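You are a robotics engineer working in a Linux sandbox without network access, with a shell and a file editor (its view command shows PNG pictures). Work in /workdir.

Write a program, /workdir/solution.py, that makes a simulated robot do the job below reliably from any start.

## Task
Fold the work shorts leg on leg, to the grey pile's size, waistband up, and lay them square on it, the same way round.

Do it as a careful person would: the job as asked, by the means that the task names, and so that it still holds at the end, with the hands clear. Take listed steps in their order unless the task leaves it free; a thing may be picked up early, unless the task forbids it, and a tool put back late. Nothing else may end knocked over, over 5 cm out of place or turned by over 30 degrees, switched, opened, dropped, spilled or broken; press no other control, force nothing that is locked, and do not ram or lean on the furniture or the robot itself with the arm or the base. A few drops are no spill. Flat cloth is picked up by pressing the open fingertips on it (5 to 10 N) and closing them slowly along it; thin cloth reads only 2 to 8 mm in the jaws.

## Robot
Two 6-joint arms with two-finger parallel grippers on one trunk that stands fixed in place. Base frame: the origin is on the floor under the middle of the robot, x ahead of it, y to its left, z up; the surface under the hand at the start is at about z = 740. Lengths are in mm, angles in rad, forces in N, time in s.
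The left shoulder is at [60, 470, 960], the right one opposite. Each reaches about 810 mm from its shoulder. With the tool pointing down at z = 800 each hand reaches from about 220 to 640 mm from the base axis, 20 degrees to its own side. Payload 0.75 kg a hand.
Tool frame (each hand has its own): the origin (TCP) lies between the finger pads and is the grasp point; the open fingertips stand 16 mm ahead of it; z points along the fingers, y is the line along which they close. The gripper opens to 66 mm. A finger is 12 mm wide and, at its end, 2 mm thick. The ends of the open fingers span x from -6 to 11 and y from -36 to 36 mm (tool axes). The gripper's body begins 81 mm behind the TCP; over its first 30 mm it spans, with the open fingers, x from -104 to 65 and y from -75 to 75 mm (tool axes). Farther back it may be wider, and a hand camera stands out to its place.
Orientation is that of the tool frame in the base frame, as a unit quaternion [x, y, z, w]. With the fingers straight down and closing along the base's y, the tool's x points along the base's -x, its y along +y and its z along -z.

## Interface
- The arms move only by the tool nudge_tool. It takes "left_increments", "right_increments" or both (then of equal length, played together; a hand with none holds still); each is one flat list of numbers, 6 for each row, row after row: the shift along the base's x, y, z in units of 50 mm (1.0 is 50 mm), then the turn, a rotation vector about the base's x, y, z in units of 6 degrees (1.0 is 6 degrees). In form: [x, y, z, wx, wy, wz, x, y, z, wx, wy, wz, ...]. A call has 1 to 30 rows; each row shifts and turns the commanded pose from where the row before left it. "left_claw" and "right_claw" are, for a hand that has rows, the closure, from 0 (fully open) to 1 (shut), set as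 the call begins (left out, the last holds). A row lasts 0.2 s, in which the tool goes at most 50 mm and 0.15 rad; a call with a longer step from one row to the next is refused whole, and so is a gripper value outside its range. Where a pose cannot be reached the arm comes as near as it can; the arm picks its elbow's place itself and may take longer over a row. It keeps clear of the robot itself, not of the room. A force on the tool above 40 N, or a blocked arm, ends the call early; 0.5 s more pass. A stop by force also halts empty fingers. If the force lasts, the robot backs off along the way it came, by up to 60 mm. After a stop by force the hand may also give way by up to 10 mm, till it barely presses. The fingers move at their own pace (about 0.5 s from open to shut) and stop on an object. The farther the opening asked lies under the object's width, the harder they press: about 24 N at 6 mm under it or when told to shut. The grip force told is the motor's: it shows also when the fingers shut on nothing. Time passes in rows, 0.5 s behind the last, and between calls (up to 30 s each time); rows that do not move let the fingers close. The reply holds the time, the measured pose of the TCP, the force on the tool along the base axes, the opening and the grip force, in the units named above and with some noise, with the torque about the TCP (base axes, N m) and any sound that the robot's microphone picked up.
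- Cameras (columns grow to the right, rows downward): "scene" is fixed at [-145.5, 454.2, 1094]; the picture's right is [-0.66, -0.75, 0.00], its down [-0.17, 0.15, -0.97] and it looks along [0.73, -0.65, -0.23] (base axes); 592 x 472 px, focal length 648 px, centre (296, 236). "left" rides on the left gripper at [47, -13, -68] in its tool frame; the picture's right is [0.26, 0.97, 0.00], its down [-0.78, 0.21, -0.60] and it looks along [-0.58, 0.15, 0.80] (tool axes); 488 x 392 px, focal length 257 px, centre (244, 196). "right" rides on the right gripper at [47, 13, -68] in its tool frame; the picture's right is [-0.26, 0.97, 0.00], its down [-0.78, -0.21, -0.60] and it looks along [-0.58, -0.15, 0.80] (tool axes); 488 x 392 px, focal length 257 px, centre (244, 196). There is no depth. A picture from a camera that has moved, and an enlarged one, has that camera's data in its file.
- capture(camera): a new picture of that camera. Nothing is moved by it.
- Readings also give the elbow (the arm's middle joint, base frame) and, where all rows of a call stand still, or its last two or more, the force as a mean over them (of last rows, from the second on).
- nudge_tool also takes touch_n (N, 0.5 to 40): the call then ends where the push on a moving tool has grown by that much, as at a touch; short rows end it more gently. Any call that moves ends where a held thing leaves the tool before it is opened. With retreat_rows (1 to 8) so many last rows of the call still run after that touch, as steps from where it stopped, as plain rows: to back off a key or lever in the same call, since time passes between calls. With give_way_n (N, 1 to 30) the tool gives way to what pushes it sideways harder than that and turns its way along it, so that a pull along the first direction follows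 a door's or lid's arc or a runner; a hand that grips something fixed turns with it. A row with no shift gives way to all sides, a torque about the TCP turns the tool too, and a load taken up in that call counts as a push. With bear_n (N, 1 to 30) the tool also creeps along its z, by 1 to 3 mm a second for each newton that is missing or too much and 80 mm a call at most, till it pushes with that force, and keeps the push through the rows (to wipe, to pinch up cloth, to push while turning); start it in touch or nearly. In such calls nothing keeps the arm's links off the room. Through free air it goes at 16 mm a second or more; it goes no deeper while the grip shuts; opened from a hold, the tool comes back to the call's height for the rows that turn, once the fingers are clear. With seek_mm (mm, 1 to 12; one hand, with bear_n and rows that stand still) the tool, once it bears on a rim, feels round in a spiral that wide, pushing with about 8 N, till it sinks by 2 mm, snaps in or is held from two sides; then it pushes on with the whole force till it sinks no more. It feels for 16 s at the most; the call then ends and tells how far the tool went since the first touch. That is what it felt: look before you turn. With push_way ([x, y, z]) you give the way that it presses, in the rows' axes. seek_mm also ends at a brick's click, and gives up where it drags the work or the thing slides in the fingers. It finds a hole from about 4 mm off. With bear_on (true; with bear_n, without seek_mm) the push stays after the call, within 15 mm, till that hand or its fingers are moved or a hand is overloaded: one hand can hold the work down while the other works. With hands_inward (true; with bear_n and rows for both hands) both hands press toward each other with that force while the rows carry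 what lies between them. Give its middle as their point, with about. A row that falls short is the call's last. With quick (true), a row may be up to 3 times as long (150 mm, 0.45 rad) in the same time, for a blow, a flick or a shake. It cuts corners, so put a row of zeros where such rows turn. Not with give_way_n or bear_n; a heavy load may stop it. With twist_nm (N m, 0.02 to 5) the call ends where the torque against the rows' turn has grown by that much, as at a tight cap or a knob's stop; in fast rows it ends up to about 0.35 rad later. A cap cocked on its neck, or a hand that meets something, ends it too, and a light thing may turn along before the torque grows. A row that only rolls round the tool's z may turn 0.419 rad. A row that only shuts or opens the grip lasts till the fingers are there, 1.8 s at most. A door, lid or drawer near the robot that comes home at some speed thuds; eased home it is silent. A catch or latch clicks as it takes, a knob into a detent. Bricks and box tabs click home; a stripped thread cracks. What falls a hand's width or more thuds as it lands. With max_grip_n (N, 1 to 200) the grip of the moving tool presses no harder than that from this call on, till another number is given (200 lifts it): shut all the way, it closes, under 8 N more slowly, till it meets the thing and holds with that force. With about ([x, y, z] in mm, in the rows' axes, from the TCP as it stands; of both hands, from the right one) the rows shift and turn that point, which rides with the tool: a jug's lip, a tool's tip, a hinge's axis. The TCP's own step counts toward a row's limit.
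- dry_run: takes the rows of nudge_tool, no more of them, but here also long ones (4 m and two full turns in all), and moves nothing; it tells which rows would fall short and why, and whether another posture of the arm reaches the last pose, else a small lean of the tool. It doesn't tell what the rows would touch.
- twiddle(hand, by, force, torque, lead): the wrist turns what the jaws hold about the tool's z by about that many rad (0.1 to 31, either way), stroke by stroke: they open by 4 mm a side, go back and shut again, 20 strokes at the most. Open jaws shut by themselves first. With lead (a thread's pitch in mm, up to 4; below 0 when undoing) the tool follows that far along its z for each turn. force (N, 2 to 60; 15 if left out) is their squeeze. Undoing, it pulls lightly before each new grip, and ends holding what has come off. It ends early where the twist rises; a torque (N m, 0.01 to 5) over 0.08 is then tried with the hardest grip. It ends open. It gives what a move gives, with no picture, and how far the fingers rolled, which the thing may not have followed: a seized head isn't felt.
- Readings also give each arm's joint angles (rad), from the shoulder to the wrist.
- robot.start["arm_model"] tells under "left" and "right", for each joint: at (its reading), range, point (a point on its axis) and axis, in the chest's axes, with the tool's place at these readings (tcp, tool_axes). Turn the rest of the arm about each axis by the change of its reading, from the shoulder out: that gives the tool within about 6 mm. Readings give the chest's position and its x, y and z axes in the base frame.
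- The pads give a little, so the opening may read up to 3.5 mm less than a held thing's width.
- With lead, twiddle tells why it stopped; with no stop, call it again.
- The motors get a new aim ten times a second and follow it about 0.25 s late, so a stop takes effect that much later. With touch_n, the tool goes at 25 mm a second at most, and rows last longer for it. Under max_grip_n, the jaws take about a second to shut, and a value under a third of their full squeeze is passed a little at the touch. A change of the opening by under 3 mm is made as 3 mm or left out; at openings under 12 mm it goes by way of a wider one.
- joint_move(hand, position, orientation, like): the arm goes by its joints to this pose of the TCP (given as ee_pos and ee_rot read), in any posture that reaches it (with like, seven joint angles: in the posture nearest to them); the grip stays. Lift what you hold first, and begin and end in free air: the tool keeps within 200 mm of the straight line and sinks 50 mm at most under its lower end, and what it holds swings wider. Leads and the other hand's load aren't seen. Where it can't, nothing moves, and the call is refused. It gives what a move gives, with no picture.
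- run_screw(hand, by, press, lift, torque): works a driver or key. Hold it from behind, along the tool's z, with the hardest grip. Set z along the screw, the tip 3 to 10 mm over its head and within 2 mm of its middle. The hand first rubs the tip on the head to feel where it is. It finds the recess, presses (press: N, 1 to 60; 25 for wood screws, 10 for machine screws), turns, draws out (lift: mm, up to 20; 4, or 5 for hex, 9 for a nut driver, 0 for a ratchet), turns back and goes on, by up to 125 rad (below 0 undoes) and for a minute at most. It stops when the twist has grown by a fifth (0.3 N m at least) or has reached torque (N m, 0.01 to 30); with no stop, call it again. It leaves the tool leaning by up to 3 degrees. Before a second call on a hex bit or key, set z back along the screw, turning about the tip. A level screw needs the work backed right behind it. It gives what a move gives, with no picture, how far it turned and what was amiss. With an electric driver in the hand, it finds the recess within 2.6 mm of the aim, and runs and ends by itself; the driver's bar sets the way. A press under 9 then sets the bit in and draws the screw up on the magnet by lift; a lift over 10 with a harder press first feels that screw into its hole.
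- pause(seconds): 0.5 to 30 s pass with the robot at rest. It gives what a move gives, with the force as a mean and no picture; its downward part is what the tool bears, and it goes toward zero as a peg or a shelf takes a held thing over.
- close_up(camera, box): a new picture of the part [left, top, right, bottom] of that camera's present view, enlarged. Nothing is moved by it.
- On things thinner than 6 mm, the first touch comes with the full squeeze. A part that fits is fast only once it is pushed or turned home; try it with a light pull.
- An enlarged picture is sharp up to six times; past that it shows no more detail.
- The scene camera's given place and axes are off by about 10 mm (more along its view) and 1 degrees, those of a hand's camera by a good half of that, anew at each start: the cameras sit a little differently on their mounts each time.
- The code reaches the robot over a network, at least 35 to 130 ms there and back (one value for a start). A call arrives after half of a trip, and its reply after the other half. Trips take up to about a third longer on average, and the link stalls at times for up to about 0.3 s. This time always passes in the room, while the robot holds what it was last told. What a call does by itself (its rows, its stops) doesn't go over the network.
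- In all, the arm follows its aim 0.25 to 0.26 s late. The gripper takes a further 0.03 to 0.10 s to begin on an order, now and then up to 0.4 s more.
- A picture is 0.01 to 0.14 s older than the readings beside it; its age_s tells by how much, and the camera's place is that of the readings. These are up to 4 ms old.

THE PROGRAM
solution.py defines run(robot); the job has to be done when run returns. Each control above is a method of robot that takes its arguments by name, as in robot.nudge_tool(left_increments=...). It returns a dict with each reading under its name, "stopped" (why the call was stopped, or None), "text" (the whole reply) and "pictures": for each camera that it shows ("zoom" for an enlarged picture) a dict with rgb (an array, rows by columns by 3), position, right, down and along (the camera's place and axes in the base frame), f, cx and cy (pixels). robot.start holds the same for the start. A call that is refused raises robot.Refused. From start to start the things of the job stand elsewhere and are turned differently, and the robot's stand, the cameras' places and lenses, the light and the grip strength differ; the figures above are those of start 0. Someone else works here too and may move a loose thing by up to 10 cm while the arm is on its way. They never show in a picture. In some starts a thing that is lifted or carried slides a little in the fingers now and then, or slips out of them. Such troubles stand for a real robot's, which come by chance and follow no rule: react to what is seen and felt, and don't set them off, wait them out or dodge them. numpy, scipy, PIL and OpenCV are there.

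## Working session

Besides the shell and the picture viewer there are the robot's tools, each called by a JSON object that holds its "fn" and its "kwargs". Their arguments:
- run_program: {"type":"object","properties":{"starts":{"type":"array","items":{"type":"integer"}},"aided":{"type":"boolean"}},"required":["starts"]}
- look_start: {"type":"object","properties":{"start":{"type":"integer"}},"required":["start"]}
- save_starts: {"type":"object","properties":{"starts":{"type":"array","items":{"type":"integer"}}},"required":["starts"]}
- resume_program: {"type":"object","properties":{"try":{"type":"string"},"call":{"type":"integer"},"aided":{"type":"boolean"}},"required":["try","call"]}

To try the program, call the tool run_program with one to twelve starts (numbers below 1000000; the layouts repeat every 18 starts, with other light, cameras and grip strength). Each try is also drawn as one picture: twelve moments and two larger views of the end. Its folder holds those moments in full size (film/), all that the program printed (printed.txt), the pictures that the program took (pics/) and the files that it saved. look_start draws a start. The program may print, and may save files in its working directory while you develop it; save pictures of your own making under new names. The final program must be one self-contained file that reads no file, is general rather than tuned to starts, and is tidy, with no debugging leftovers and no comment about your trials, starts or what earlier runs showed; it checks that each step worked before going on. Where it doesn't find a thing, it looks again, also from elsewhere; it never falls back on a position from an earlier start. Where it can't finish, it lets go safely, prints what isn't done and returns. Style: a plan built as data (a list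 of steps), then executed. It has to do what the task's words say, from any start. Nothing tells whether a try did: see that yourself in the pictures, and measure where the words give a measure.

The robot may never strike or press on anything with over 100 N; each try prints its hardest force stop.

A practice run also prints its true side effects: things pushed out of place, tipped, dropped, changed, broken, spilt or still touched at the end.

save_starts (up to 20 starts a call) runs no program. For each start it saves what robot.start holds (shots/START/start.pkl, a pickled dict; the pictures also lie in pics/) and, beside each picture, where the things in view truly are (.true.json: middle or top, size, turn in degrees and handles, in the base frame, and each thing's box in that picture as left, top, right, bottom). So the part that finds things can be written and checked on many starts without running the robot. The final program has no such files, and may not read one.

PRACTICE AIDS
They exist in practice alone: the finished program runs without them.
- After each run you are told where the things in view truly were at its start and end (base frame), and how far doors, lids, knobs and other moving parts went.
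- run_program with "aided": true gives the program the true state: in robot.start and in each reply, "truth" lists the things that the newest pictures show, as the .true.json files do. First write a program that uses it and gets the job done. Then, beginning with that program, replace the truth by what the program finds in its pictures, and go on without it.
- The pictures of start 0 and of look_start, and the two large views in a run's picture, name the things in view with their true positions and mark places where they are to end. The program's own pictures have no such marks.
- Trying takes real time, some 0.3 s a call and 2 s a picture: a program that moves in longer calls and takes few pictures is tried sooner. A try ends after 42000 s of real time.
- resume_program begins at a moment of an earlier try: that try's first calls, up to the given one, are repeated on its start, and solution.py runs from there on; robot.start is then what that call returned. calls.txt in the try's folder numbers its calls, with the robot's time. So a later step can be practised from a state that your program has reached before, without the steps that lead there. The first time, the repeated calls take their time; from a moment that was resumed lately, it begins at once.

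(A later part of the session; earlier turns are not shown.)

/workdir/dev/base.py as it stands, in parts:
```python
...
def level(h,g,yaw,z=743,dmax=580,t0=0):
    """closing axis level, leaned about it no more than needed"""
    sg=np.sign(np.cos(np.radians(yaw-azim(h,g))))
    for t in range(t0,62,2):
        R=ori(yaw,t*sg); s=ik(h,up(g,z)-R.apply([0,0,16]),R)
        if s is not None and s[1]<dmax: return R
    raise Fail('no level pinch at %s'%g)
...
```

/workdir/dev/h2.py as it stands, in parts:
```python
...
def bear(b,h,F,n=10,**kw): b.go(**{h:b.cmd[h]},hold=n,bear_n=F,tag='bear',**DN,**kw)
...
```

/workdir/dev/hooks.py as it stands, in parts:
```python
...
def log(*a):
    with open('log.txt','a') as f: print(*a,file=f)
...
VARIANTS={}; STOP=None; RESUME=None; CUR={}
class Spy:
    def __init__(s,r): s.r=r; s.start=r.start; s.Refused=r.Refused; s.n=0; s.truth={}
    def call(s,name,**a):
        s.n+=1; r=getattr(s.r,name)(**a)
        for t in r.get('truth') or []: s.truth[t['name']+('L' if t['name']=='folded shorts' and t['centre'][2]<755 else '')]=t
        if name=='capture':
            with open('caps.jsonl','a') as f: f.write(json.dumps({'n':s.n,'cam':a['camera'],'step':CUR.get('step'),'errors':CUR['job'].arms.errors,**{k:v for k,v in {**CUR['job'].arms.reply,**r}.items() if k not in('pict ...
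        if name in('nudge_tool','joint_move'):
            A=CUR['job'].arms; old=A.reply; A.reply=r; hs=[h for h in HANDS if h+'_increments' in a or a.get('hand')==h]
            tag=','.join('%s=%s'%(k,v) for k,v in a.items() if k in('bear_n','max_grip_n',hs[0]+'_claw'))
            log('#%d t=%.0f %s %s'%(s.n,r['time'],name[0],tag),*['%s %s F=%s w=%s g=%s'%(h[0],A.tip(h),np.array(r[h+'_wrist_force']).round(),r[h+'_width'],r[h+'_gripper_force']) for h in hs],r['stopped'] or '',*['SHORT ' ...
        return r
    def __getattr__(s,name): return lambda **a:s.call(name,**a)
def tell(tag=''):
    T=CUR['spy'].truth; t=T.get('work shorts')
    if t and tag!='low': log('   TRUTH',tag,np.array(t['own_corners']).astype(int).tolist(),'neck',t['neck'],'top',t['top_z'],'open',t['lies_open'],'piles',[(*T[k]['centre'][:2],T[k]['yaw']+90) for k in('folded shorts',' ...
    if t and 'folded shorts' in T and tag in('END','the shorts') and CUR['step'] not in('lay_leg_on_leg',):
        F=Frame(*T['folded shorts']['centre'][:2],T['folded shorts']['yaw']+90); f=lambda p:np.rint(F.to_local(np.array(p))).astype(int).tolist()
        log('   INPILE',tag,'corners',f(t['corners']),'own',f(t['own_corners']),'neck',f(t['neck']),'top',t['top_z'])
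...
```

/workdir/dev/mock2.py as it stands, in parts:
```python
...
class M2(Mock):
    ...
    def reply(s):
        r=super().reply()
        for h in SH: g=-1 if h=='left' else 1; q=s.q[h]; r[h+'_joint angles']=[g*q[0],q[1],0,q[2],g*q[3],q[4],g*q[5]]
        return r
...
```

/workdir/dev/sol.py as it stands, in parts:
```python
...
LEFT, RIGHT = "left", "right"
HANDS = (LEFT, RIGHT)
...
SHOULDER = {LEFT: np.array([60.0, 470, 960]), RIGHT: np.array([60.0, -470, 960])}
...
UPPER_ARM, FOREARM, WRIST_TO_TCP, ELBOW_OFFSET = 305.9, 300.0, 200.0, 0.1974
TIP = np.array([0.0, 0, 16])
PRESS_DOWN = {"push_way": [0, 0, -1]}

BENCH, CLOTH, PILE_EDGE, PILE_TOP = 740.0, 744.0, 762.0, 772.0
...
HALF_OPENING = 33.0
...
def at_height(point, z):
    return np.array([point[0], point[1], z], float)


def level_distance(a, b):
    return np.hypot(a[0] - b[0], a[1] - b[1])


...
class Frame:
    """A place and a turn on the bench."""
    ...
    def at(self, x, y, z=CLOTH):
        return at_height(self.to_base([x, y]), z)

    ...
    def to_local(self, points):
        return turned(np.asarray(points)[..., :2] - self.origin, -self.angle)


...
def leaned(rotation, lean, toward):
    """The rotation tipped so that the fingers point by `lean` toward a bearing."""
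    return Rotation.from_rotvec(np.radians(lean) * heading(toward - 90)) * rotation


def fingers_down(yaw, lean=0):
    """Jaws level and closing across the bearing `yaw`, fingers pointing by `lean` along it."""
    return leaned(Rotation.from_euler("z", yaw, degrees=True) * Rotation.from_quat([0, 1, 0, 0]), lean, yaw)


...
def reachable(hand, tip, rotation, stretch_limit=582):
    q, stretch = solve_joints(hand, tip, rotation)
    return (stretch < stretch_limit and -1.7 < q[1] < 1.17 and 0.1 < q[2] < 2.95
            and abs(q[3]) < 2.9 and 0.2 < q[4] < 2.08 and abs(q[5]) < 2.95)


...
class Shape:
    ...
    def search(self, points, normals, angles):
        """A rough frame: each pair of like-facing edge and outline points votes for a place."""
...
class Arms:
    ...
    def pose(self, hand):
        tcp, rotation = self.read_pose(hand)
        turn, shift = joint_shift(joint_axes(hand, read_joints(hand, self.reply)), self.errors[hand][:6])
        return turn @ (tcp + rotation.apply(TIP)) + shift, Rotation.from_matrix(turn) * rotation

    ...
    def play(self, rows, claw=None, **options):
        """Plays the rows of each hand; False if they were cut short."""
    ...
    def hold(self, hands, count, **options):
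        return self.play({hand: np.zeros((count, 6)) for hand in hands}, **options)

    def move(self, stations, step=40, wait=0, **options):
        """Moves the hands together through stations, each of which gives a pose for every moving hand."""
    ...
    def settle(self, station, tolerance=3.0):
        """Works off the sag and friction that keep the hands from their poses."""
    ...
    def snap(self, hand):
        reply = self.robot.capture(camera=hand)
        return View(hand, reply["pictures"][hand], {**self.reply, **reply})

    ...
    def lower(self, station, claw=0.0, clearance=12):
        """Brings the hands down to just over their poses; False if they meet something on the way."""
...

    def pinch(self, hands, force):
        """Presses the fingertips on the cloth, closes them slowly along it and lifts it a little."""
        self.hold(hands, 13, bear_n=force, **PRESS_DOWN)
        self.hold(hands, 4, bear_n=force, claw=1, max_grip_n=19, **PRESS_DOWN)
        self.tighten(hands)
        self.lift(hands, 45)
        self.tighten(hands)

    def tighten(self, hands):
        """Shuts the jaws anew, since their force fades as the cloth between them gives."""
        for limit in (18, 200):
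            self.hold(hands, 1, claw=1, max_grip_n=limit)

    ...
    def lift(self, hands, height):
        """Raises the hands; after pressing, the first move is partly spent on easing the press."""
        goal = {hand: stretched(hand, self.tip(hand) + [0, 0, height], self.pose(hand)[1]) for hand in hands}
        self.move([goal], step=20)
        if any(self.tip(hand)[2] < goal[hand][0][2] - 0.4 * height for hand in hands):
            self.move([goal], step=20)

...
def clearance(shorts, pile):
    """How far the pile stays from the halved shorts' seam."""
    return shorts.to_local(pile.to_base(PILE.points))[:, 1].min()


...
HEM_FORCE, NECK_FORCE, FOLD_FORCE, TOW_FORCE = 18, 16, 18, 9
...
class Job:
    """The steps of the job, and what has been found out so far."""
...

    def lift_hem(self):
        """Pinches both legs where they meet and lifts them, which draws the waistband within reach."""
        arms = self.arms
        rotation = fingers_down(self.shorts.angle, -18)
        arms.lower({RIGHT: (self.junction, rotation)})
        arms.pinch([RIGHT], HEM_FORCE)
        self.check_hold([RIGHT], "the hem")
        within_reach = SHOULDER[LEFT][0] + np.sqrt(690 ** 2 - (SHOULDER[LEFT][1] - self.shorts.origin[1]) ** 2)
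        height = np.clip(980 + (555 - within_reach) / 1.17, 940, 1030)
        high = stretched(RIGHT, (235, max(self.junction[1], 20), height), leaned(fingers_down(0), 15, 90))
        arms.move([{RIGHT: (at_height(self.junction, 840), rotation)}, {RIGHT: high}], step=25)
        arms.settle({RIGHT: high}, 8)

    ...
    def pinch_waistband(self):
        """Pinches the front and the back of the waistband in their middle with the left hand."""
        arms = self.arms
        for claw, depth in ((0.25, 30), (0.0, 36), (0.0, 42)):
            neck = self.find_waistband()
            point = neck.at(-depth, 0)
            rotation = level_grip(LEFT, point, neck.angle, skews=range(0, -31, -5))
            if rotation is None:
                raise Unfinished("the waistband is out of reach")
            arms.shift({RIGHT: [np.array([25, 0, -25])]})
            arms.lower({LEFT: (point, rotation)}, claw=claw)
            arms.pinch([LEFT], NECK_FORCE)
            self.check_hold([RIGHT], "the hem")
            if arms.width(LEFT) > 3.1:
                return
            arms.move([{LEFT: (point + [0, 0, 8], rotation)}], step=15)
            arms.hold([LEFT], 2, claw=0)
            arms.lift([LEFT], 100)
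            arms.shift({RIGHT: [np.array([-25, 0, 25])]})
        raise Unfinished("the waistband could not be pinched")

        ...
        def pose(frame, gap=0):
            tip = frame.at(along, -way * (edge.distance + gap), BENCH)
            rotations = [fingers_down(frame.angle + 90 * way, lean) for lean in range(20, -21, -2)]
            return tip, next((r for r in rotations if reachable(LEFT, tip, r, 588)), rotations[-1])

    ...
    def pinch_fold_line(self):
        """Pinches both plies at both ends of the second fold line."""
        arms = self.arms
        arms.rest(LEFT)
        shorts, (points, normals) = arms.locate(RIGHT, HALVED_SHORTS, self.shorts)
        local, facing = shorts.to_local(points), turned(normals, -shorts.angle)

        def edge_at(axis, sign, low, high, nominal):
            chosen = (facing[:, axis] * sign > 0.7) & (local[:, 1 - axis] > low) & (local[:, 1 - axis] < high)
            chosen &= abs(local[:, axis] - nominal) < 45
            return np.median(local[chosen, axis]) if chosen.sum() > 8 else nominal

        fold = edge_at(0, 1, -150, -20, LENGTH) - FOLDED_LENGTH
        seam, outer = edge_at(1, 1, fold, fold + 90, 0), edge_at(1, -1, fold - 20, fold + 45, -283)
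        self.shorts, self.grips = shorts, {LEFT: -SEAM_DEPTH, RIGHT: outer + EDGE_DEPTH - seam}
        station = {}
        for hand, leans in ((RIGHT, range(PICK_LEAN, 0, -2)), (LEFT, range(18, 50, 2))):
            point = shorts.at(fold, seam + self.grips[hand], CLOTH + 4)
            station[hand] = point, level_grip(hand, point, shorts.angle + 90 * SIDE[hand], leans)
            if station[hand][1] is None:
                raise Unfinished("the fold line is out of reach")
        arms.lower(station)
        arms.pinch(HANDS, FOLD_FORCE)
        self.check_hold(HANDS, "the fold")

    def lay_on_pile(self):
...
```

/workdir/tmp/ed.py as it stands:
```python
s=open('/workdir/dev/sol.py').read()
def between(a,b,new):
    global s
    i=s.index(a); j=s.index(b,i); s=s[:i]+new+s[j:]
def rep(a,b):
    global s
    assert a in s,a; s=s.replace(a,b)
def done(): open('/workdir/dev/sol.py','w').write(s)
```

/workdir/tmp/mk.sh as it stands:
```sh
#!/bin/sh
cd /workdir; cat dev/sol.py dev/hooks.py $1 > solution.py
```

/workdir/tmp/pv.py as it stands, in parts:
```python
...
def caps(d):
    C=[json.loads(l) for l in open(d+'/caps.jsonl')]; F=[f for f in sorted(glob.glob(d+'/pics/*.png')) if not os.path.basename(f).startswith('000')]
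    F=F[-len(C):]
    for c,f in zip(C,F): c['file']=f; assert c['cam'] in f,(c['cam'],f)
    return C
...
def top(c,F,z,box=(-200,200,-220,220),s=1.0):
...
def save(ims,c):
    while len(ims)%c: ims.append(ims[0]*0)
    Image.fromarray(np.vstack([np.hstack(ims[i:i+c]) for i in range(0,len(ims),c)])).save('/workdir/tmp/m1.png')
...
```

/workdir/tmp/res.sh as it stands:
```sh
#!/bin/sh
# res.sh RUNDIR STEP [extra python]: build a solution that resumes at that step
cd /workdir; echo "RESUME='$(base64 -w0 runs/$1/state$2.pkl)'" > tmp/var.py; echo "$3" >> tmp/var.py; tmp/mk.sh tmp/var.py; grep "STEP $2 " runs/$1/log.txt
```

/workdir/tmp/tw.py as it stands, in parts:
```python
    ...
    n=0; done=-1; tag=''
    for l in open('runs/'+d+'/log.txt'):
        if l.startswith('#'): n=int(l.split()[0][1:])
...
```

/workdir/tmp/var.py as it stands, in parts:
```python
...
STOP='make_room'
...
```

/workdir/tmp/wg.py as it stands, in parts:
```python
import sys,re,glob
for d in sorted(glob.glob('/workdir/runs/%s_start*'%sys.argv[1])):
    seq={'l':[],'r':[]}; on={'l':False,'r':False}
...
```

View /workdir/tmp/m1.png

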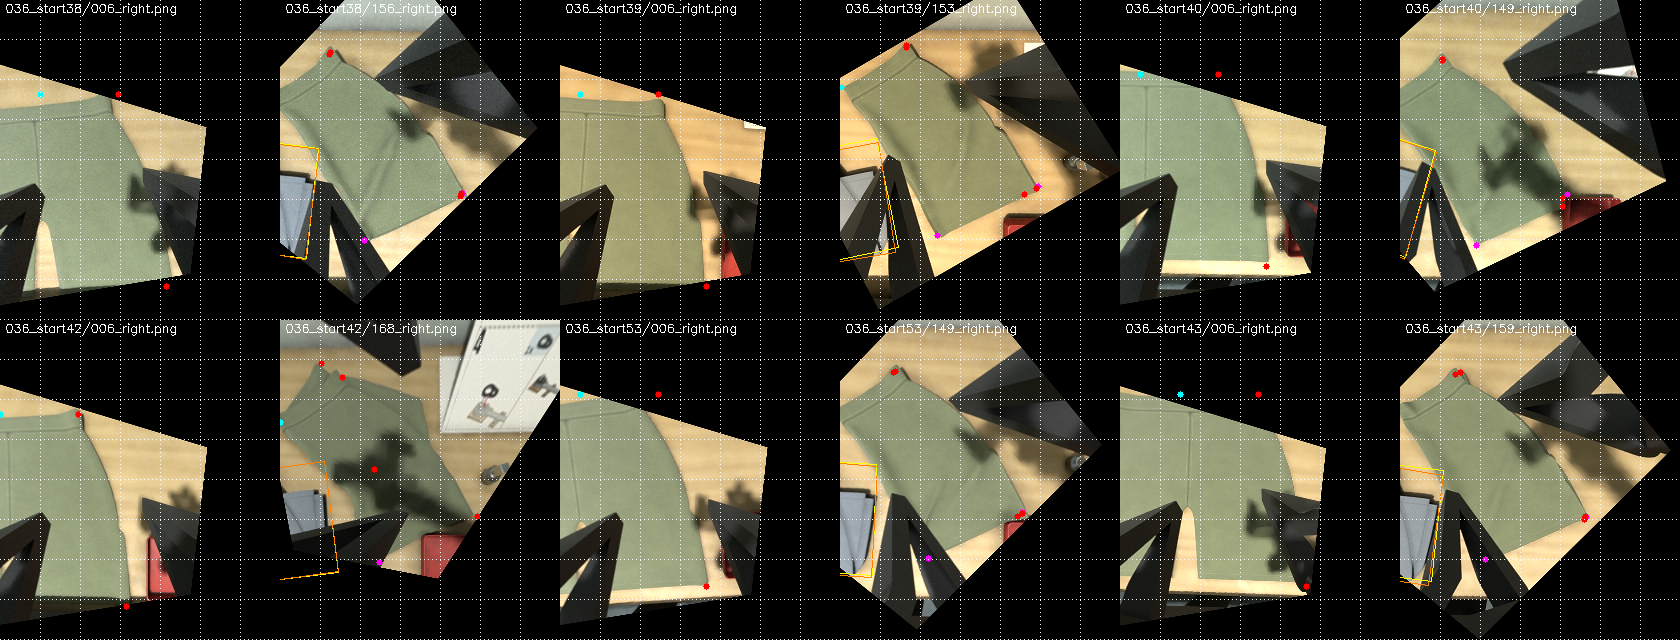

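```bash
cd /workdir && cat > tmp/jv.py <<'P'
"""jv.py RUN: view between the fingers at the hem pinch, in base frame around the tip"""
import sys,re; sys.path.insert(0,'/workdir/tmp')
from pv import *
ims=[]
for d in sorted(glob.glob('runs/%s_start*'%sys.argv[1])):
    C=[c for c in caps(d) if c['cam']=='right' and c['step']=='lift_hem']; L=open(d+'/log.txt').read()
    S=L[L.index('STEP 2'):L.index('STEP 4')]
    t=[np.array(x.split(),float) for x in re.findall(r'bear_n=18\S* r \[([^\]]*)\]',S)]; l=[np.array(x.split(),float) for x in re.findall(r'bear_n=7 l \[([^\]]*)\]',S)]
    F=Frame(*map(float,re.search(r'CAL \(([^)]*)\)',L).group(1).split(',')))
    print(d[-7:],F.origin,F.angle,'slide',*[F.to_local(p).round() for p in l],'pinch',*[F.to_local(p).round() for p in t],re.findall(r'max_grip_n=\d+ r .*w=(\S+)',S),re.search(r'the hem (\[\[.*?\], \[.*?\])',S).group(1))
    im=top(C[0],F,743,(-20,130,-100,40),0.5)
    for p,col in zip(t,((255,255,0),(255,0,0))):
        q=F.to_local(p)
        for s in(-33,33): cv2.circle(im,(int((40-q[1]-s)*2),int((130-q[0])*2)),3,col,-1)
    ims.append(im)
save(ims,6)
P
python3 tmp/jv.py 036
```

```text
start36 [187.   1.] 0.4 slide [44. 84.] [48. 19.] pinch [ 45. -29.] [ 48. -26.] ['4.1', '4.1', '3.7', '4.1', '3.7'] [[162, -274, 743], [130, 198, 743]
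start37 [182.  -0.] -0.0 slide [45. 84.] [51. 18.] [50. 16.] pinch [ 45. -33.] [ 47. -30.] ['4.7', '4.7', '4.7', '3.7', '3.4'] [[168, -281, 748], [136, 200, 755]
start38 [183.  -3.] -0.5 slide [45. 85.] [48. 18.] pinch [ 44. -33.] [ 46. -28.] ['3.7', '3.7', '3.5', '3.7', '3.4'] [[164, -278, 745], [132, 201, 751]
start39 [183.  48.] -0.2 slide [45. 84.] [49. 18.] pinch [ 46. -26.] [ 48. -24.] ['3.4', '3.4', '3.4', '3.4', '3.4'] [[166, -222, 753], [144, 261, 756]
start40 [240.  48.] -0.2 slide [45. 86.] [50. 20.] [48. 17.] pinch [ 44. -32.] [ 48. -29.] ['10.8', '10.8', '3.6', '3.6', '3.3'] [[211, -224, 742], [189, 251, 756]
start42 [187. 101.] 1.1 slide [46. 86.] [46. 20.] pinch [ 46. -28.] [ 50. -24.] ['6.0', '6.0', '6.0', '5.0', '4.0'] [[154, -152, 743], [147, 339, 743]
start43 [240. -52.] -0.5 slide [46. 85.] [52. 20.] [51. 16.] pinch [ 43. -35.] [ 45. -32.] ['3.8', '3.8', '3.4', '3.4', '3.4'] [[217, -330, 745], [187, 150, 755]
start44 [190.  -1.] 0.1 slide [44. 84.] [49. 19.] pinch [ 44. -32.] [ 46. -28.] ['6.5', '6.5', '5.4', '6.1', '5.4'] [[155, -260, 754], [134, 201, 755]
start48 [186. -50.] -0.5 slide [44. 84.] [49. 18.] pinch [ 43. -33.] [ 45. -29.] ['3.9', '3.9', '3.4', '3.9', '3.4'] [[165, -328, 748], [138, 154, 754]
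start50 [238. -52.] -0.1 slide [45. 86.] [51. 20.] [49. 15.] pinch [ 43. -35.] [ 45. -33.] ['12.3', '12.2', '9.9', '7.8', '7.8'] [[214, -318, 756], [179, 145, 743]
start52 [234. -53.] -0.7 slide [46. 85.] [51. 18.] [50. 17.] pinch [ 44. -33.] [ 46. -31.] ['10.9', '10.9', '3.5', '3.8', '3.5'] [[215, -329, 745], [177, 143, 743]
start53 [240.  49.] -1.0 slide [45. 84.] [48. 21.] [47. 15.] pinch [ 46. -33.] [ 48. -28.] ['4.0', '4.0', '3.4', '3.8', '3.4'] [[217, -228, 752], [183, 247, 754]
```

View /workdir/tmp/m1.png

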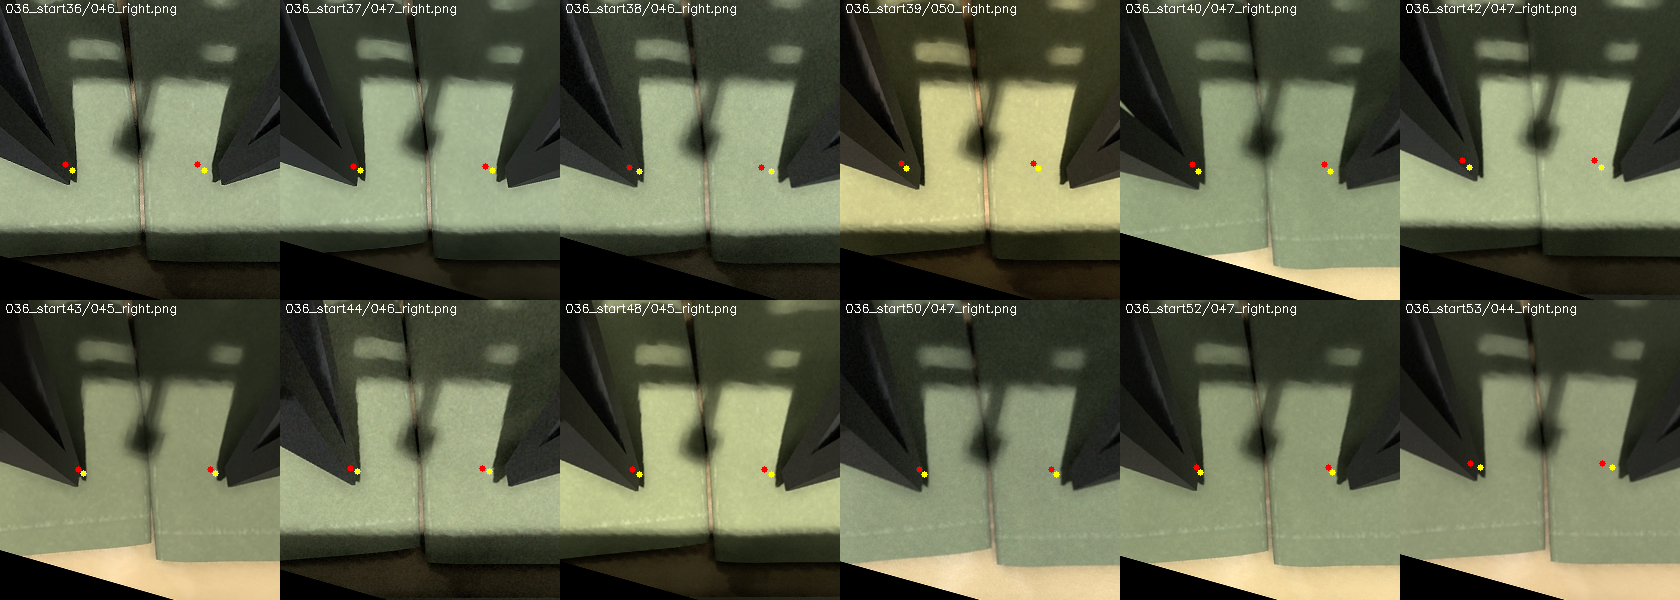

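```bash
cd /workdir && python3 - <<'P'
s=open('dev/hooks.py').read()
s=s.replace("""r['stopped'] or '',""","""*([level(A,h,r) for h in hs] if 'bear_n' in a or CUR.get('lv') else []),r['stopped'] or '',""")
s=s.replace("class Spy:","""def level(A,h,r):
    y=A.pose(h)[1].apply([0,1,0]); ax=np.cross(y,[0,0,1])
    return 'roll=%.1f M=%.2f'%(np.degrees(y[2]),np.dot(r[h+'_moment'],ax))
class Spy:""")
open('dev/hooks.py','w').write(s)
P
cat > tmp/v.py <<'P'
def lift_hem(self):
    arms=self.arms; CUR['lv']=1
    for roll in (0,-2,2,-4,4):
        rotation = leaned(fingers_down(self.shorts.angle, -18),roll,90)
        if roll==0: arms.lower({RIGHT: (self.junction, rotation)})
        else:
            st={RIGHT:(self.junction+[0,0,12], rotation)}; arms.move([st],step=20); arms.move([st],step=20); arms.settle(st)
        log('ROLL',roll)
        arms.hold([RIGHT],2)
        arms.hold([RIGHT], 13, bear_n=18, **PRESS_DOWN)
        arms.lift([RIGHT],25)
Job.lift_hem=lift_hem; STOP='lift_hem'
P
tmp/res.sh 036_start42 3 "$(cat tmp/v.py)"
```

```text
STEP 3 lift_hem after call 34
```

{"fn": "resume_program", "kwargs": {"try": "036_start42", "call": 34, "aided": true}}

```text
start 42: the program ran to its end; ended at 93 s after 37 calls; force stops 0; side effects: none; picture: runs/038_start42/film.png
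truly, at the start (base frame, mm): work shorts middle [423.0, 100.0, 743.0], its own corners (two of the hem, then the upper outer ends) [[185.0, -217.0, 746.0], [185.0, 417.0, 746.0], [665.0, 298.0, 747.0], [664.0, -95.0, 750.0]], the middle of its top edge [665.0, 100.0, 743.0], 100% lying open; scrap tray middle [280.0, -320.0, 756.0], turned -90.0 degrees; folded shorts middle [335.0, 610.0, 764.0], turned -88.0 degrees
truly, at the end (base frame, mm): work shorts middle [416.0, 84.0, 743.0], its own corners (two of the hem, then the upper outer ends) [[181.0, -208.0, 743.0], [147.0, 339.0, 742.0], [639.0, 298.0, 745.0], [663.0, -97.0, 749.0]], the middle of its top edge [663.0, 100.0, 743.0], 98% lying open; folded shorts middle [335.0, 610.0, 764.0], turned -88.0 degrees; folded shorts middle [329.0, 616.0, 748.0], turned -91.0 degrees
```

```bash
cd /workdir && grep -A2 ROLL runs/038_start42/log.txt | cut -c1-140; grep -m1 CAL -A1 runs/036_start42/log.txt | cut -c1-400
```

```text
ROLL 0
#5 t=55 n  r [231.7  68.4 754.9] F=[-3. -7.  1.] w=66.0 g=0.0 roll=0.2 M=0.04 
#6 t=58 n bear_n=18 r [233.7  73.5 744.5] F=[-2. -8. 19.] w=66.0 g=0.1 roll=0.6 M=-0.68 
--
ROLL -2
#11 t=63 n  r [230.2  67.4 754.6] F=[-2. -7.  1.] w=66.0 g=0.1 roll=-2.4 M=0.05 
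#12 t=64 n bear_n=18 r [230.8  69.9 744.8] F=[-1. -2.  9.] w=65.8 g=0.2 roll=-1.5 M=0.16  SHORT right hand out of reach, approached as far a
--
ROLL 2
#18 t=70 n  r [230.5  68.7 755.9] F=[-0. -1.  1.] w=66.0 g=0.0 roll=2.3 M=-0.03 
#19 t=74 n bear_n=18 r [231.7  71.7 745.6] F=[-1. -6. 18.] w=66.0 g=0.0 roll=2.6 M=-0.75 
--
ROLL -4
#25 t=79 n  r [229.8  67.4 764.9] F=[0. 0. 1.] w=66.0 g=0.1 roll=-3.5 M=-0.08 
#26 t=80 n bear_n=18 r [229.3  65.9 751.5] F=[-0. -1.  2.] w=66.0 g=0.2 roll=-3.5 M=-0.12  SHORT right hand out of reach, approached as far 
--
ROLL 4
#34 t=88 n  r [229.2  68.8 755.2] F=[-1. -3.  1.] w=66.0 g=0.0 roll=3.9 M=-0.08 
#35 t=91 n bear_n=18 r [231.7  74.8 746.8] F=[-2. -8. 18.] w=66.0 g=0.1 roll=4.7 M=-0.61 
   CAL (187,101,1.1) {'left': array([ 1.8, -0.2,  0.3, -2.3,  1.1, -4.6, -0.7,  0.1, -0.2,  2. ,  4. ,  4. , -0.1]), 'right': array([ 0.2, -0.5, -0.4,  2.2, -1.4, -1.1, -0.4,  0.4, -0.1, -3. ,  2.8,  9.2,  0.4])}
STEP 1 find_pile after call 22
```

```bash
cd /workdir && for d in runs/036_start*; do echo "== ${d#runs/} $(grep -m1 CAL $d/log.txt | cut -c8-22)"; sed -n '/STEP 4/,/STEP 5/p' $d/log.txt | grep -E "NECK|n  r|bear_n=16 " | cut -c1-75 | tr '\n' '|'; echo; done; cat dev/mock2.py | head -70
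```

```text
== 036_start36 (187,1,0.4) {'l
   NECK (564,-12,-2.6)|#52 t=72 n  r [260.7  18.7 962.9] F=[-1. -0.  0.] w=3.7 g=25.7 |#57 t=80 n bear_n=16 l [540.3 -19.3 748.3] F=[-3.  4. 16.] w=49.2 g=0.3 |
== 036_start37 (182,-0,-0.0) {
   NECK (563,-14,-6.3)|#53 t=70 n  r [258.2  22.5 968. ] F=[ 0. -1.  1.] w=3.4 g=27.1 |#58 t=78 n bear_n=16 l [540.8 -17.1 748.6] F=[-5.  5. 17.] w=49.3 g=0.4 |
== 036_start38 (183,-3,-0.5) {
   NECK (557,-21,-6.8)|#52 t=74 n  r [259.5  23.4 969.6] F=[-1. -1. -0.] w=3.4 g=33.0 |#57 t=81 n bear_n=16 l [533.8 -25.8 748. ] F=[-3.  2. 15.] w=49.2 g=0.6 |
== 036_start39 (183,48,-0.2) {
   NECK (592,41,-2.2)|#56 t=72 n  r [257.6  17.1 926.7] F=[-2. -4. -1.] w=3.4 g=24.2 |#61 t=79 n bear_n=16 l [570.2  35.3 746.7] F=[-6.  5. 18.] w=49.3 g=0.3 |
== 036_start40 (240,48,-0.2) {
   NECK (584,38,-7.9)|#52 t=71 n  r [259.   27.2 932.8] F=[0. 1. 0.] w=3.3 g=26.1 |#57 t=78 n bear_n=16 l [560.9  37.2 743.9] F=[-6.  5. 17.] w=49.2 g=0.7 |
== 036_start42 (187,101,1.1) {
   NECK (574,92,-6.5)|#52 t=74 n  r [258.5  68.4 934.4] F=[1. 1. 0.] w=4.0 g=33.4 |#61 t=84 n bear_n=16 l [552.3  88.2 742.8] F=[-4.  3. 16.] w=49.2 g=0.7 |
== 036_start43 (240,-52,-0.5) 
   NECK (505,-58,-23.8)|#51 t=75 n  r [ 261.3   20.7 1011.2] F=[-0. -0. -1.] w=3.4 g=30.6 |#60 t=86 n bear_n=16 l [485.3 -58.4 748.2] F=[-6.  6. 17.] w=49.0 g=0.8 |
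== 036_start44 (190,-1,0.1) {'
   NECK (553,-9,-8.5)|#52 t=74 n  r [258.9  22.8 968.4] F=[-0. -1.  0.] w=5.4 g=32.9 |#57 t=82 n bear_n=16 l [530.1 -12.5 746.9] F=[-5.  6. 17.] w=49.3 g=0.0 |
== 036_start48 (186,-50,-0.5) 
   NECK (505,-64,-23.5)|#51 t=71 n  r [262.6  26.  999.5] F=[-1. -2.  0.] w=3.4 g=32.9 |#56 t=78 n bear_n=16 l [485.5 -60.1 748.3] F=[-5.  7. 16.] w=49.3 g=0.7 |
== 036_start50 (238,-52,-0.1) 
   NECK (486,-47,-23.3)|#53 t=74 n  r [ 258.1   20.6 1010.3] F=[ 0. -1. -0.] w=6.9 g=21.7 |#58 t=82 n bear_n=16 l [466.5 -42.7 746. ] F=[-4.  5. 16.] w=49.1 g=0.3 |
== 036_start52 (234,-53,-0.7) 
   NECK (486,-63,-7.2)|#52 t=72 n  r [ 260.    24.7 1004.4] F=[0. 1. 0.] w=3.5 g=33.1 |
== 036_start53 (240,49,-1.0) {
   NECK (578,30,5.2)|#50 t=72 n  r [258.1  26.  928.8] F=[-0. -2. -1.] w=3.4 g=33.3 |#55 t=79 n bear_n=16 l [555.3  20.5 744.6] F=[-7.  6. 16.] w=49.4 g=1.5 |
"""kinematic stand-in with flat synthetic pictures: python3 dev/mock2.py start.."""
import sys,os; sys.path.insert(0,'/workdir/dev')
from mock import *
import cv2
class M2(Mock):
    def __init__(s,k,m):
        super().__init__(k); s.m=m; t=[t for t in s.truth if t['name']=='work shorts'][0]; o=np.mean(t['own_corners'][:2],0); s.o=o
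        P=base.PILE[k]; s.pile=m.Frame(P[0],P[1],P[2]+90); s.green=m.Frame(o[0],o[1],0).to_base(m.OPEN_OUTLINE)
        for h in SH: s.q[h]=m.read_joints(h,s.start)
    def reply(s):
        r=super().reply()
        for h in SH: g=-1 if h=='left' else 1; q=s.q[h]; r[h+'_joint angles']=[g*q[0],q[1],0,q[2],g*q[3],q[4],g*q[5]]
        return r
    def capture(s,camera):
        r=s.reply(); m=s.m
        if camera=='scene': return r
        p,R=s.p[camera]; off,mt=m.camera_mount(camera); c=p+R.apply(off+m.TIP); A=R.as_matrix()@mt
        U,V=np.meshgrid(np.arange(488)+.5,np.arange(392)+.5); D=np.stack([(U-244)/257,(V-196)/257,U*0+1],-1)@A.T; im=np.zeros((392,488,3),'u1')+np.array([110,115,125],'u1')
        for poly,z,col in (([(s.o[0]-38,-900),(s.o[0]+630,-900),(s.o[0]+630,720+s.o[1]),(s.o[0]-38,720+s.o[1])],740,(190,155,105)),(s.pile.to_base(m.PILE_OUTLINE),762,(100,108,118)),(s.green,getattr(s,'gz',744),(100,115,85))):
            X=c[:2]+D[...,:2]*((z-c[2])/np.minimum(D[...,2:],-1e-3)); T=cv2.fillPoly(np.zeros((2000,2000),'u1'),[np.rint(np.array(poly)+[500,1000]).astype('i4')],1)
            im[cv2.remap(T,(X[...,0]+500).astype('f4'),(X[...,1]+1000).astype('f4'),cv2.INTER_NEAREST)>0]=col
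        F=cv2.fillPoly(np.zeros((392,488),'u1'),[np.array([(0,125),(145,131),(144,160),(40,392),(0,392)]),np.array([(333,175),(488,250),(488,392),(360,392),(320,198)])],1)>0
        im[F if camera=='left' else F[:,::-1]]=(22,22,24)
        r['pictures']={camera:dict(rgb=im,position=c,right=A[:,0],down=A[:,1],along=A[:,2],f=257.,cx=244.,cy=196.)}; return r
    def nudge_tool(s,**a):
        if a.get('bear_n') and not any(np.any(a.get(h+'_increments',[0])) for h in SH):
            for h in SH:
                if h+'_increments' in a: p,R=s.p[h]; s.p[h]=(p+[0,0,744-(p+R.apply([0,0,16]))[2]],R)
        return super().nudge_tool(**a)
os.chdir('/workdir/tmp')
for k in sys.argv[1:]:
    sp=importlib.util.spec_from_file_location('sol','/workdir/solution.py'); m=importlib.util.module_from_spec(sp); sp.loader.exec_module(m)
    if os.path.exists('log.txt'): os.remove('log.txt')
    print('start',k); r=M2(int(k),m)
    def after(cls,name,f): m.spy_on(cls,name,f)
    def pulled(_,j):
        hem=j.arms.tip('right'); d=m.unit(r.o[:2]+[480,0]-hem[:2]); r.green=m.Frame.through((480,0),hem[:2]+d*(323-1.17*(hem[2]-980)),m.bearing(d)).to_base(m.OPEN_OUTLINE)
    after(m.Job,'lift_hem',pulled)
    loc=m.Arms.locate
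    def locate(s,h,shape,guess,**kw):
        if shape is m.HALVED_SHORTS: r.green=guess.to_base(np.minimum(m.HALVED_OUTLINE,[452,0]))
        if shape is m.FOLDED_SHORTS: r.green=r.pile.to_base(m.FOLDED_OUTLINE); r.gz=788
        return loc(s,h,shape,guess,**kw)
    m.Arms.locate=locate
    after(m.Job,'push',lambda _,j,fr,of:setattr(r,'pile',m.Frame(*fr[-1].origin,fr[-1].angle+4*(fr[-1].origin[1]>fr[0].origin[1])))); after(m.Job,'lay_on_pile',lambda _,j:setattr(r,'green',r.green*0))
    m.run(r); print('  time',round(r.t),'calls',r.n)
    for l in open('log.txt'):
        if l.startswith(('FAIL','CRASH','   BERTH')) or os.environ.get('V') and not l.startswith(('#','   TRUTH','   settled')): print(l.rstrip()[:200])
        if l.startswith('CRASH'): os.system('tail -12 log.txt')
os.system('rm -f caps.jsonl state*.pkl')
```

```bash
cd /workdir
grep -h BERTH runs/036_start*/log.txt; cat > tmp/opt.py <<'P'
import sys; sys.path.insert(0,'/workdir/dev')
from sol import *
def skew_needed(p,yaw,lean=38):
    for s in range(0,40,2):
        if reachable(RIGHT,at_height(p,BENCH),fingers_down(yaw-s,lean),588): return s
    return 99
for name,hem,dy,B in (('40',235,50,[(434,202,-16)]),('53',235,50,[(405,172,-2),(420,190,-10)]),('42',185,100,[(389,134,8),(400,165,0)])):
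  tray=np.array([(hem+170,dy-360)])
  for b in B:
    b=Frame(*b)
    for a in (22,26,30,34,38):
        best=None
        for x in range(220,380,4):
            y=next(y for y in range(60,-300,-2) if clearance(Frame(x,y,a),b)>15); f=Frame(x,y,a)
            u,v=f.to_local(tray)[0]
            if u<-6 or v<-305-28:
                p=f.at(215,-243); print(name,b.origin,b.angle,'park',x,y,a,'tray',round(u),round(v),'r',round(level_distance(p,SHOULDER[RIGHT])),'skew',skew_needed(p,a+90),skew_needed(p,a+90,28),'wall',round(f.at(490,-190)[0]-hem-630),'left r',round(level_distance(f.at(215,-40),SHOULDER[LEFT]))); break
P
python3 tmp/opt.py
```

```text
   BERTH (406,497,-2.1) (402,152,0.0)
   BERTH (390,478,2.3) (402,152,0.0)
   BERTH (436,472,-0.2) (413,173,-8.0)
   BERTH (355,540,-4.9) (389,134,8.0)
   BERTH (505,535,-1.3) (424,202,-18.0)
   BERTH (325,617,2.9) (389,134,8.0)
   BERTH (421,437,4.6) (413,173,-8.0)
   BERTH (340,491,2.9) (389,134,8.0)
   BERTH (378,437,-4.5) (389,134,8.0)
   BERTH (395,437,3.4) (402,152,0.0)
   BERTH (426,452,1.7) (411,167,-6.0)
   BERTH (433,534,0.2) (411,167,-6.0)
40 [434. 202.] -16 park 300 -32 22 tray -7 -297 r 606 skew 12 10 wall -40 left r 646
40 [434. 202.] -16 park 288 -50 26 tray -9 -285 r 605 skew 16 14 wall -53 left r 637
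40 [434. 202.] -16 park 276 -72 30 tray -7 -271 r 601 skew 18 16 wall -70 left r 631
40 [434. 202.] -16 park 268 -94 34 tray -7 -256 r 600 skew 22 18 wall -85 left r 628
40 [434. 202.] -16 park 268 -116 38 tray -11 -237 r 604 skew 28 26 wall -94 left r 630
53 [405. 172.] -2 park 312 -54 22 tray -10 -272 r 606 skew 14 14 wall -28 left r 670
53 [405. 172.] -2 park 300 -72 26 tray -10 -260 r 605 skew 18 16 wall -41 left r 661
53 [405. 172.] -2 park 288 -92 30 tray -8 -247 r 602 skew 20 18 wall -58 left r 654
53 [405. 172.] -2 park 284 -112 34 tray -10 -232 r 605 skew 26 24 wall -69 left r 652
53 [405. 172.] -2 park 280 -134 38 tray -10 -216 r 606 skew 30 28 wall -82 left r 652
53 [420. 190.] -10 park 304 -42 22 tray -7 -286 r 605 skew 12 10 wall -36 left r 655
53 [420. 190.] -10 park 292 -60 26 tray -8 -274 r 604 skew 16 14 wall -49 left r 647
53 [420. 190.] -10 park 280 -80 30 tray -7 -262 r 601 skew 18 16 wall -66 left r 640
53 [420. 190.] -10 park 272 -102 34 tray -6 -247 r 599 skew 22 20 wall -81 left r 637
53 [420. 190.] -10 park 272 -122 38 tray -11 -230 r 605 skew 28 26 wall -90 left r 637
42 [389. 134.] 8 park 296 -92 22 tray -8 -178 r 576 skew 4 0 wall 6 left r 687
42 [389. 134.] 8 park 292 -108 26 tray -10 -164 r 583 skew 12 6 wall 1 left r 683
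42 [389. 134.] 8 park 288 -126 30 tray -9 -150 r 587 skew 18 12 wall -8 left r 680
42 [389. 134.] 8 park 288 -144 34 tray -9 -134 r 595 skew 24 20 wall -15 left r 679
42 [389. 134.] 8 park 288 -164 38 tray -6 -117 r 600 skew 30 28 wall -24 left r 680
42 [400. 165.] 0 park 288 -70 22 tray -9 -201 r 578 skew 4 0 wall -2 left r 665
42 [400. 165.] 0 park 280 -88 26 tray -8 -187 r 580 skew 8 2 wall -11 left r 660
42 [400. 165.] 0 park 276 -106 30 tray -9 -173 r 585 skew 14 10 wall -20 left r 657
42 [400. 165.] 0 park 272 -126 34 tray -6 -158 r 588 skew 20 14 wall -31 left r 655
42 [400. 165.] 0 park 276 -142 38 tray -10 -142 r 599 skew 28 24 wall -36 left r 655
```

```bash
cd /workdir && cp dev/sol.py dev/sol_036.py && python3 - <<'P'
exec(open('/workdir/tmp/ed.py').read())
between('''    def pinch(self, hands, force):''','''    def tighten(self, hands):''','''    def tipping(self, hand):
        """The moment that a load on one finger alone puts on the tool."""
        return np.cross(self.pose(hand)[1].apply([0, 1, 0]), UP) * (
            np.cross(self.pose(hand)[1].apply([0, 1, 0]), UP) @ self.reply[hand + "_moment"])

    def press(self, hands, force):
        """Presses the fingertips down, and rolls each hand until both of its fingers bear."""
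        unloaded = {hand: self.tipping(hand) for hand in hands}
        self.hold(hands, 13, bear_n=force, **PRESS_DOWN)
        for _ in range(3):
            share = {hand: (self.tipping(hand) - unloaded[hand]) / (force * HALF_OPENING / 1000) for hand in hands}
            if all(np.linalg.norm(share[hand]) < 0.4 for hand in hands):
                break
            self.play({hand: np.outer([1, 1, 0, 0], np.r_[0, 0, 0, share[hand].clip(-1, 1) * ROLL_STEP / 12])
                       for hand in hands}, bear_n=force, **PRESS_DOWN)

    def pinch(self, hands, force):
        """Presses the fingertips on the cloth and closes them slowly along it."""
        self.press(hands, force)
        self.hold(hands, 4, bear_n=force, claw=1, max_grip_n=19, **PRESS_DOWN)
        self.tighten(hands)

    def unpinch(self, hands, force):
        """Opens the fingers while they press, which spreads the cloth out again."""
        for claw in (0.75, 0.5, 0.25, 0.0):
            self.hold(hands, 2, bear_n=force, claw=claw, **PRESS_DOWN)

    def pick_up(self, hands):
        self.lift(hands, 45)
        self.tighten(hands)

''')
rep('''        return np.cross(self.pose(hand)[1].apply([0, 1, 0]), UP) * (
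            np.cross(self.pose(hand)[1].apply([0, 1, 0]), UP) @ self.reply[hand + "_moment"])
''','''        axis = np.cross(self.pose(hand)[1].apply([0, 1, 0]), UP)
        return axis * (axis @ self.reply[hand + "_moment"])
''')
rep('''TIP = np.array([0.0, 0, 16])
''','''TIP, UP = np.array([0.0, 0, 16]), np.array([0.0, 0, 1])
ROLL_STEP = 2.0
''')
rep('''        arms.pinch([RIGHT], HEM_FORCE)
''','''        arms.pinch([RIGHT], HEM_FORCE)
        arms.pick_up([RIGHT])
''')
rep('''            arms.pinch([LEFT], NECK_FORCE)
''','''            arms.pinch([LEFT], NECK_FORCE)
            arms.pick_up([LEFT])
''')
rep('''        arms.pinch(HANDS, FOLD_FORCE)
''','''        arms.pinch(HANDS, FOLD_FORCE)
        arms.pick_up(HANDS)
''')
rep("rotation = fingers_down(self.shorts.angle, -18)","rotation = fingers_down(self.shorts.angle - 8, -18)")
done()
P
cat > tmp/v.py <<'P'
def lift_hem(self):
    arms=self.arms; CUR['lv']=1
    rotation = fingers_down(self.shorts.angle-8, -18)
    arms.lower({RIGHT: (self.junction, rotation)})
    for i in range(3):
        arms.pinch([RIGHT],18); arms.snap(RIGHT); tell('pinched')
        arms.unpinch([RIGHT],18); arms.snap(RIGHT); tell('undone')
Job.lift_hem=lift_hem; STOP='lift_hem'
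P
tmp/res.sh 036_start42 3 "$(cat tmp/v.py)"
```

```text
STEP 3 lift_hem after call 34
```

{"fn": "resume_program", "kwargs": {"try": "036_start42", "call": 34, "aided": true}}

```text
start 42: the program ran to its end; ended at 99 s after 35 calls; force stops 0; side effects: shorts is still touched; picture: runs/039_start42/film.png
truly, at the start (base frame, mm): work shorts middle [423.0, 100.0, 743.0], its own corners (two of the hem, then the upper outer ends) [[185.0, -217.0, 746.0], [185.0, 417.0, 746.0], [665.0, 298.0, 747.0], [664.0, -95.0, 750.0]], the middle of its top edge [665.0, 100.0, 743.0], 100% lying open; scrap tray middle [280.0, -320.0, 756.0], turned -90.0 degrees; folded shorts middle [335.0, 610.0, 764.0], turned -88.0 degrees
truly, at the end (base frame, mm): work shorts middle [409.0, 84.0, 743.0], its own corners (two of the hem, then the upper outer ends) [[168.0, -179.0, 742.0], [134.0, 315.0, 742.0], [628.0, 297.0, 745.0], [655.0, -97.0, 749.0]], the middle of its top edge [659.0, 100.0, 743.0], 93% lying open; folded shorts middle [335.0, 610.0, 764.0], turned -88.0 degrees; folded shorts middle [329.0, 616.0, 748.0], turned -91.0 degrees
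```

```bash
cd /workdir && cut -c1-135 runs/039_start42/log.txt; python3 - <<'P'
import sys; sys.path.insert(0,'tmp')
from pv import *
save([np.clip(np.array(Image.open(c['file']).convert('RGB'))[20:300,80:420]*1.6,0,255).astype('u1') for c in caps('runs/039_start42')],4)
P
```

```text
START 6 None
STEP 3 lift_hem after call 0
#1 t=52 j  r [228.5  65.2 842.9] F=[-3. -6. -1.] w=66.0 g=0.0 roll=1.1 M=0.10 
#2 t=52 n right_claw=0.0 r [230.5  66.  790.9] F=[-3. -6.  1.] w=66.0 g=0.1 roll=-0.5 M=-0.12 
#3 t=54 n  r [232.7  69.5 756.6] F=[-2. -4.  2.] w=66.0 g=0.0 roll=0.0 M=-0.07 
   settled r want [230.5  68.5 756. ] err [2.2 1.  0.6] [ 0.  -0.1 -0.3]
   lowered True
#5 t=57 n bear_n=18 r [234.2  75.1 744.6] F=[-2. -5. 18.] w=66.0 g=0.1 roll=1.1 M=-0.70 
#6 t=59 n bear_n=18 r [234.7  76.7 744.2] F=[ -3. -10.  18.] w=66.0 g=0.0 roll=-0.2 M=-0.04 
#7 t=63 n right_claw=1,bear_n=18,max_grip_n=19 r [235.8  80.1 744.1] F=[ 1.  1. 20.] w=7.5 g=21.2 roll=0.4 M=-0.17 
#8 t=64 n right_claw=1,max_grip_n=18 r [235.8  80.1 744.1] F=[ 2.  0. 19.] w=7.5 g=21.9 roll=0.4 M=-0.20 
#9 t=64 n right_claw=1,max_grip_n=200 r [235.8  80.1 744.1] F=[ 1.  0. 21.] w=7.5 g=21.3 roll=0.4 M=-0.13 
   TRUTH pinched [[168, -176, 743], [138, 320, 745], [631, 297, 745], [656, -97, 749]] neck [661.0, 100.0, 743.0] top 773.0 open 0.93 p
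#11 t=66 n right_claw=0.75,bear_n=18 r [236.   82.  744.1] F=[ 3.  5. 18.] w=16.2 g=0.1 roll=1.0 M=-0.18 
#12 t=67 n right_claw=0.5,bear_n=18 r [235.7  82.6 744.3] F=[-0. -0. 18.] w=32.5 g=0.1 roll=1.1 M=-0.20 
#13 t=68 n right_claw=0.25,bear_n=18 r [235.3  83.  744.5] F=[ 1.  2. 19.] w=49.0 g=0.1 roll=1.1 M=-0.38 
#14 t=70 n right_claw=0.0,bear_n=18 r [234.8  83.4 744.6] F=[ 0.  0. 20.] w=65.0 g=0.1 roll=1.1 M=-0.48 
   TRUTH undone [[171, -184, 742], [139, 321, 744], [632, 297, 745], [657, -96, 749]] neck [661.0, 100.0, 743.0] top 766.0 open 0.94 pi
#16 t=73 n bear_n=18 r [234.8  83.6 744.6] F=[ 1.  0. 18.] w=65.2 g=0.0 roll=1.1 M=-0.43 
#17 t=77 n right_claw=1,bear_n=18,max_grip_n=19 r [234.7  79.9 744.3] F=[-0. -2. 20.] w=7.2 g=18.7 roll=0.3 M=-0.11 
#18 t=78 n right_claw=1,max_grip_n=18 r [234.7  79.9 744.3] F=[ 0. -3. 20.] w=7.2 g=18.4 roll=0.3 M=-0.10 
#19 t=79 n right_claw=1,max_grip_n=200 r [234.7  79.9 744.3] F=[ 0. -2. 20.] w=7.2 g=18.6 roll=0.3 M=-0.05 
   TRUTH pinched [[167, -178, 743], [133, 314, 743], [627, 297, 746], [655, -97, 749]] neck [659.0, 100.0, 743.0] top 772.0 open 0.93 p
#21 t=80 n right_claw=0.75,bear_n=18 r [235.1  80.9 744.2] F=[ 0.  1. 17.] w=15.8 g=0.1 roll=0.7 M=-0.17 
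#22 t=82 n right_claw=0.5,bear_n=18 r [234.8  81.3 744.2] F=[-0. -2. 18.] w=32.0 g=0.2 roll=0.7 M=-0.25 
#23 t=83 n right_claw=0.25,bear_n=18 r [234.2  82.  744.6] F=[-0. -0. 19.] w=48.5 g=0.0 roll=0.8 M=-0.43 
#24 t=84 n right_claw=0.0,bear_n=18 r [234.2  83.1 744.5] F=[-1.  0. 18.] w=64.8 g=0.1 roll=0.8 M=-0.48 
   TRUTH undone [[169, -181, 742], [134, 314, 744], [628, 297, 745], [656, -96, 749]] neck [659.0, 100.0, 743.0] top 769.0 open 0.93 pi
#26 t=88 n bear_n=18 r [234.3  83.3 744.5] F=[-1. -1. 19.] w=65.0 g=0.0 roll=0.8 M=-0.47 
#27 t=92 n right_claw=1,bear_n=18,max_grip_n=19 r [234.1  80.4 744. ] F=[ 2.  1. 19.] w=7.0 g=19.3 roll=0.6 M=-0.12 
#28 t=93 n right_claw=1,max_grip_n=18 r [234.1  80.4 744. ] F=[ 1.  0. 19.] w=7.0 g=19.7 roll=0.6 M=-0.13 
#29 t=94 n right_claw=1,max_grip_n=200 r [234.1  80.3 744. ] F=[ 1.  1. 19.] w=7.0 g=19.1 roll=0.6 M=-0.14 
   TRUTH pinched [[166, -178, 743], [134, 314, 742], [628, 297, 745], [655, -97, 749]] neck [659.0, 100.0, 743.0] top 771.0 open 0.93 p
#31 t=95 n right_claw=0.75,bear_n=18 r [234.5  81.5 744.2] F=[ 2.  4. 18.] w=15.8 g=0.1 roll=1.0 M=-0.15 
#32 t=96 n right_claw=0.5,bear_n=18 r [234.4  83.  744.3] F=[-2. -2. 18.] w=32.2 g=0.1 roll=1.0 M=-0.08 
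#33 t=98 n right_claw=0.25,bear_n=18 r [234.1  83.3 744.5] F=[ 2.  5. 18.] w=48.5 g=0.0 roll=1.0 M=-0.45 
#34 t=99 n right_claw=0.0,bear_n=18 r [233.8  83.9 744.9] F=[ 3.  7. 18.] w=64.8 g=0.1 roll=1.1 M=-0.62 
   TRUTH undone [[168, -179, 742], [134, 315, 742], [628, 297, 745], [655, -97, 749]] neck [659.0, 100.0, 743.0] top 769.0 open 0.93 pi
```

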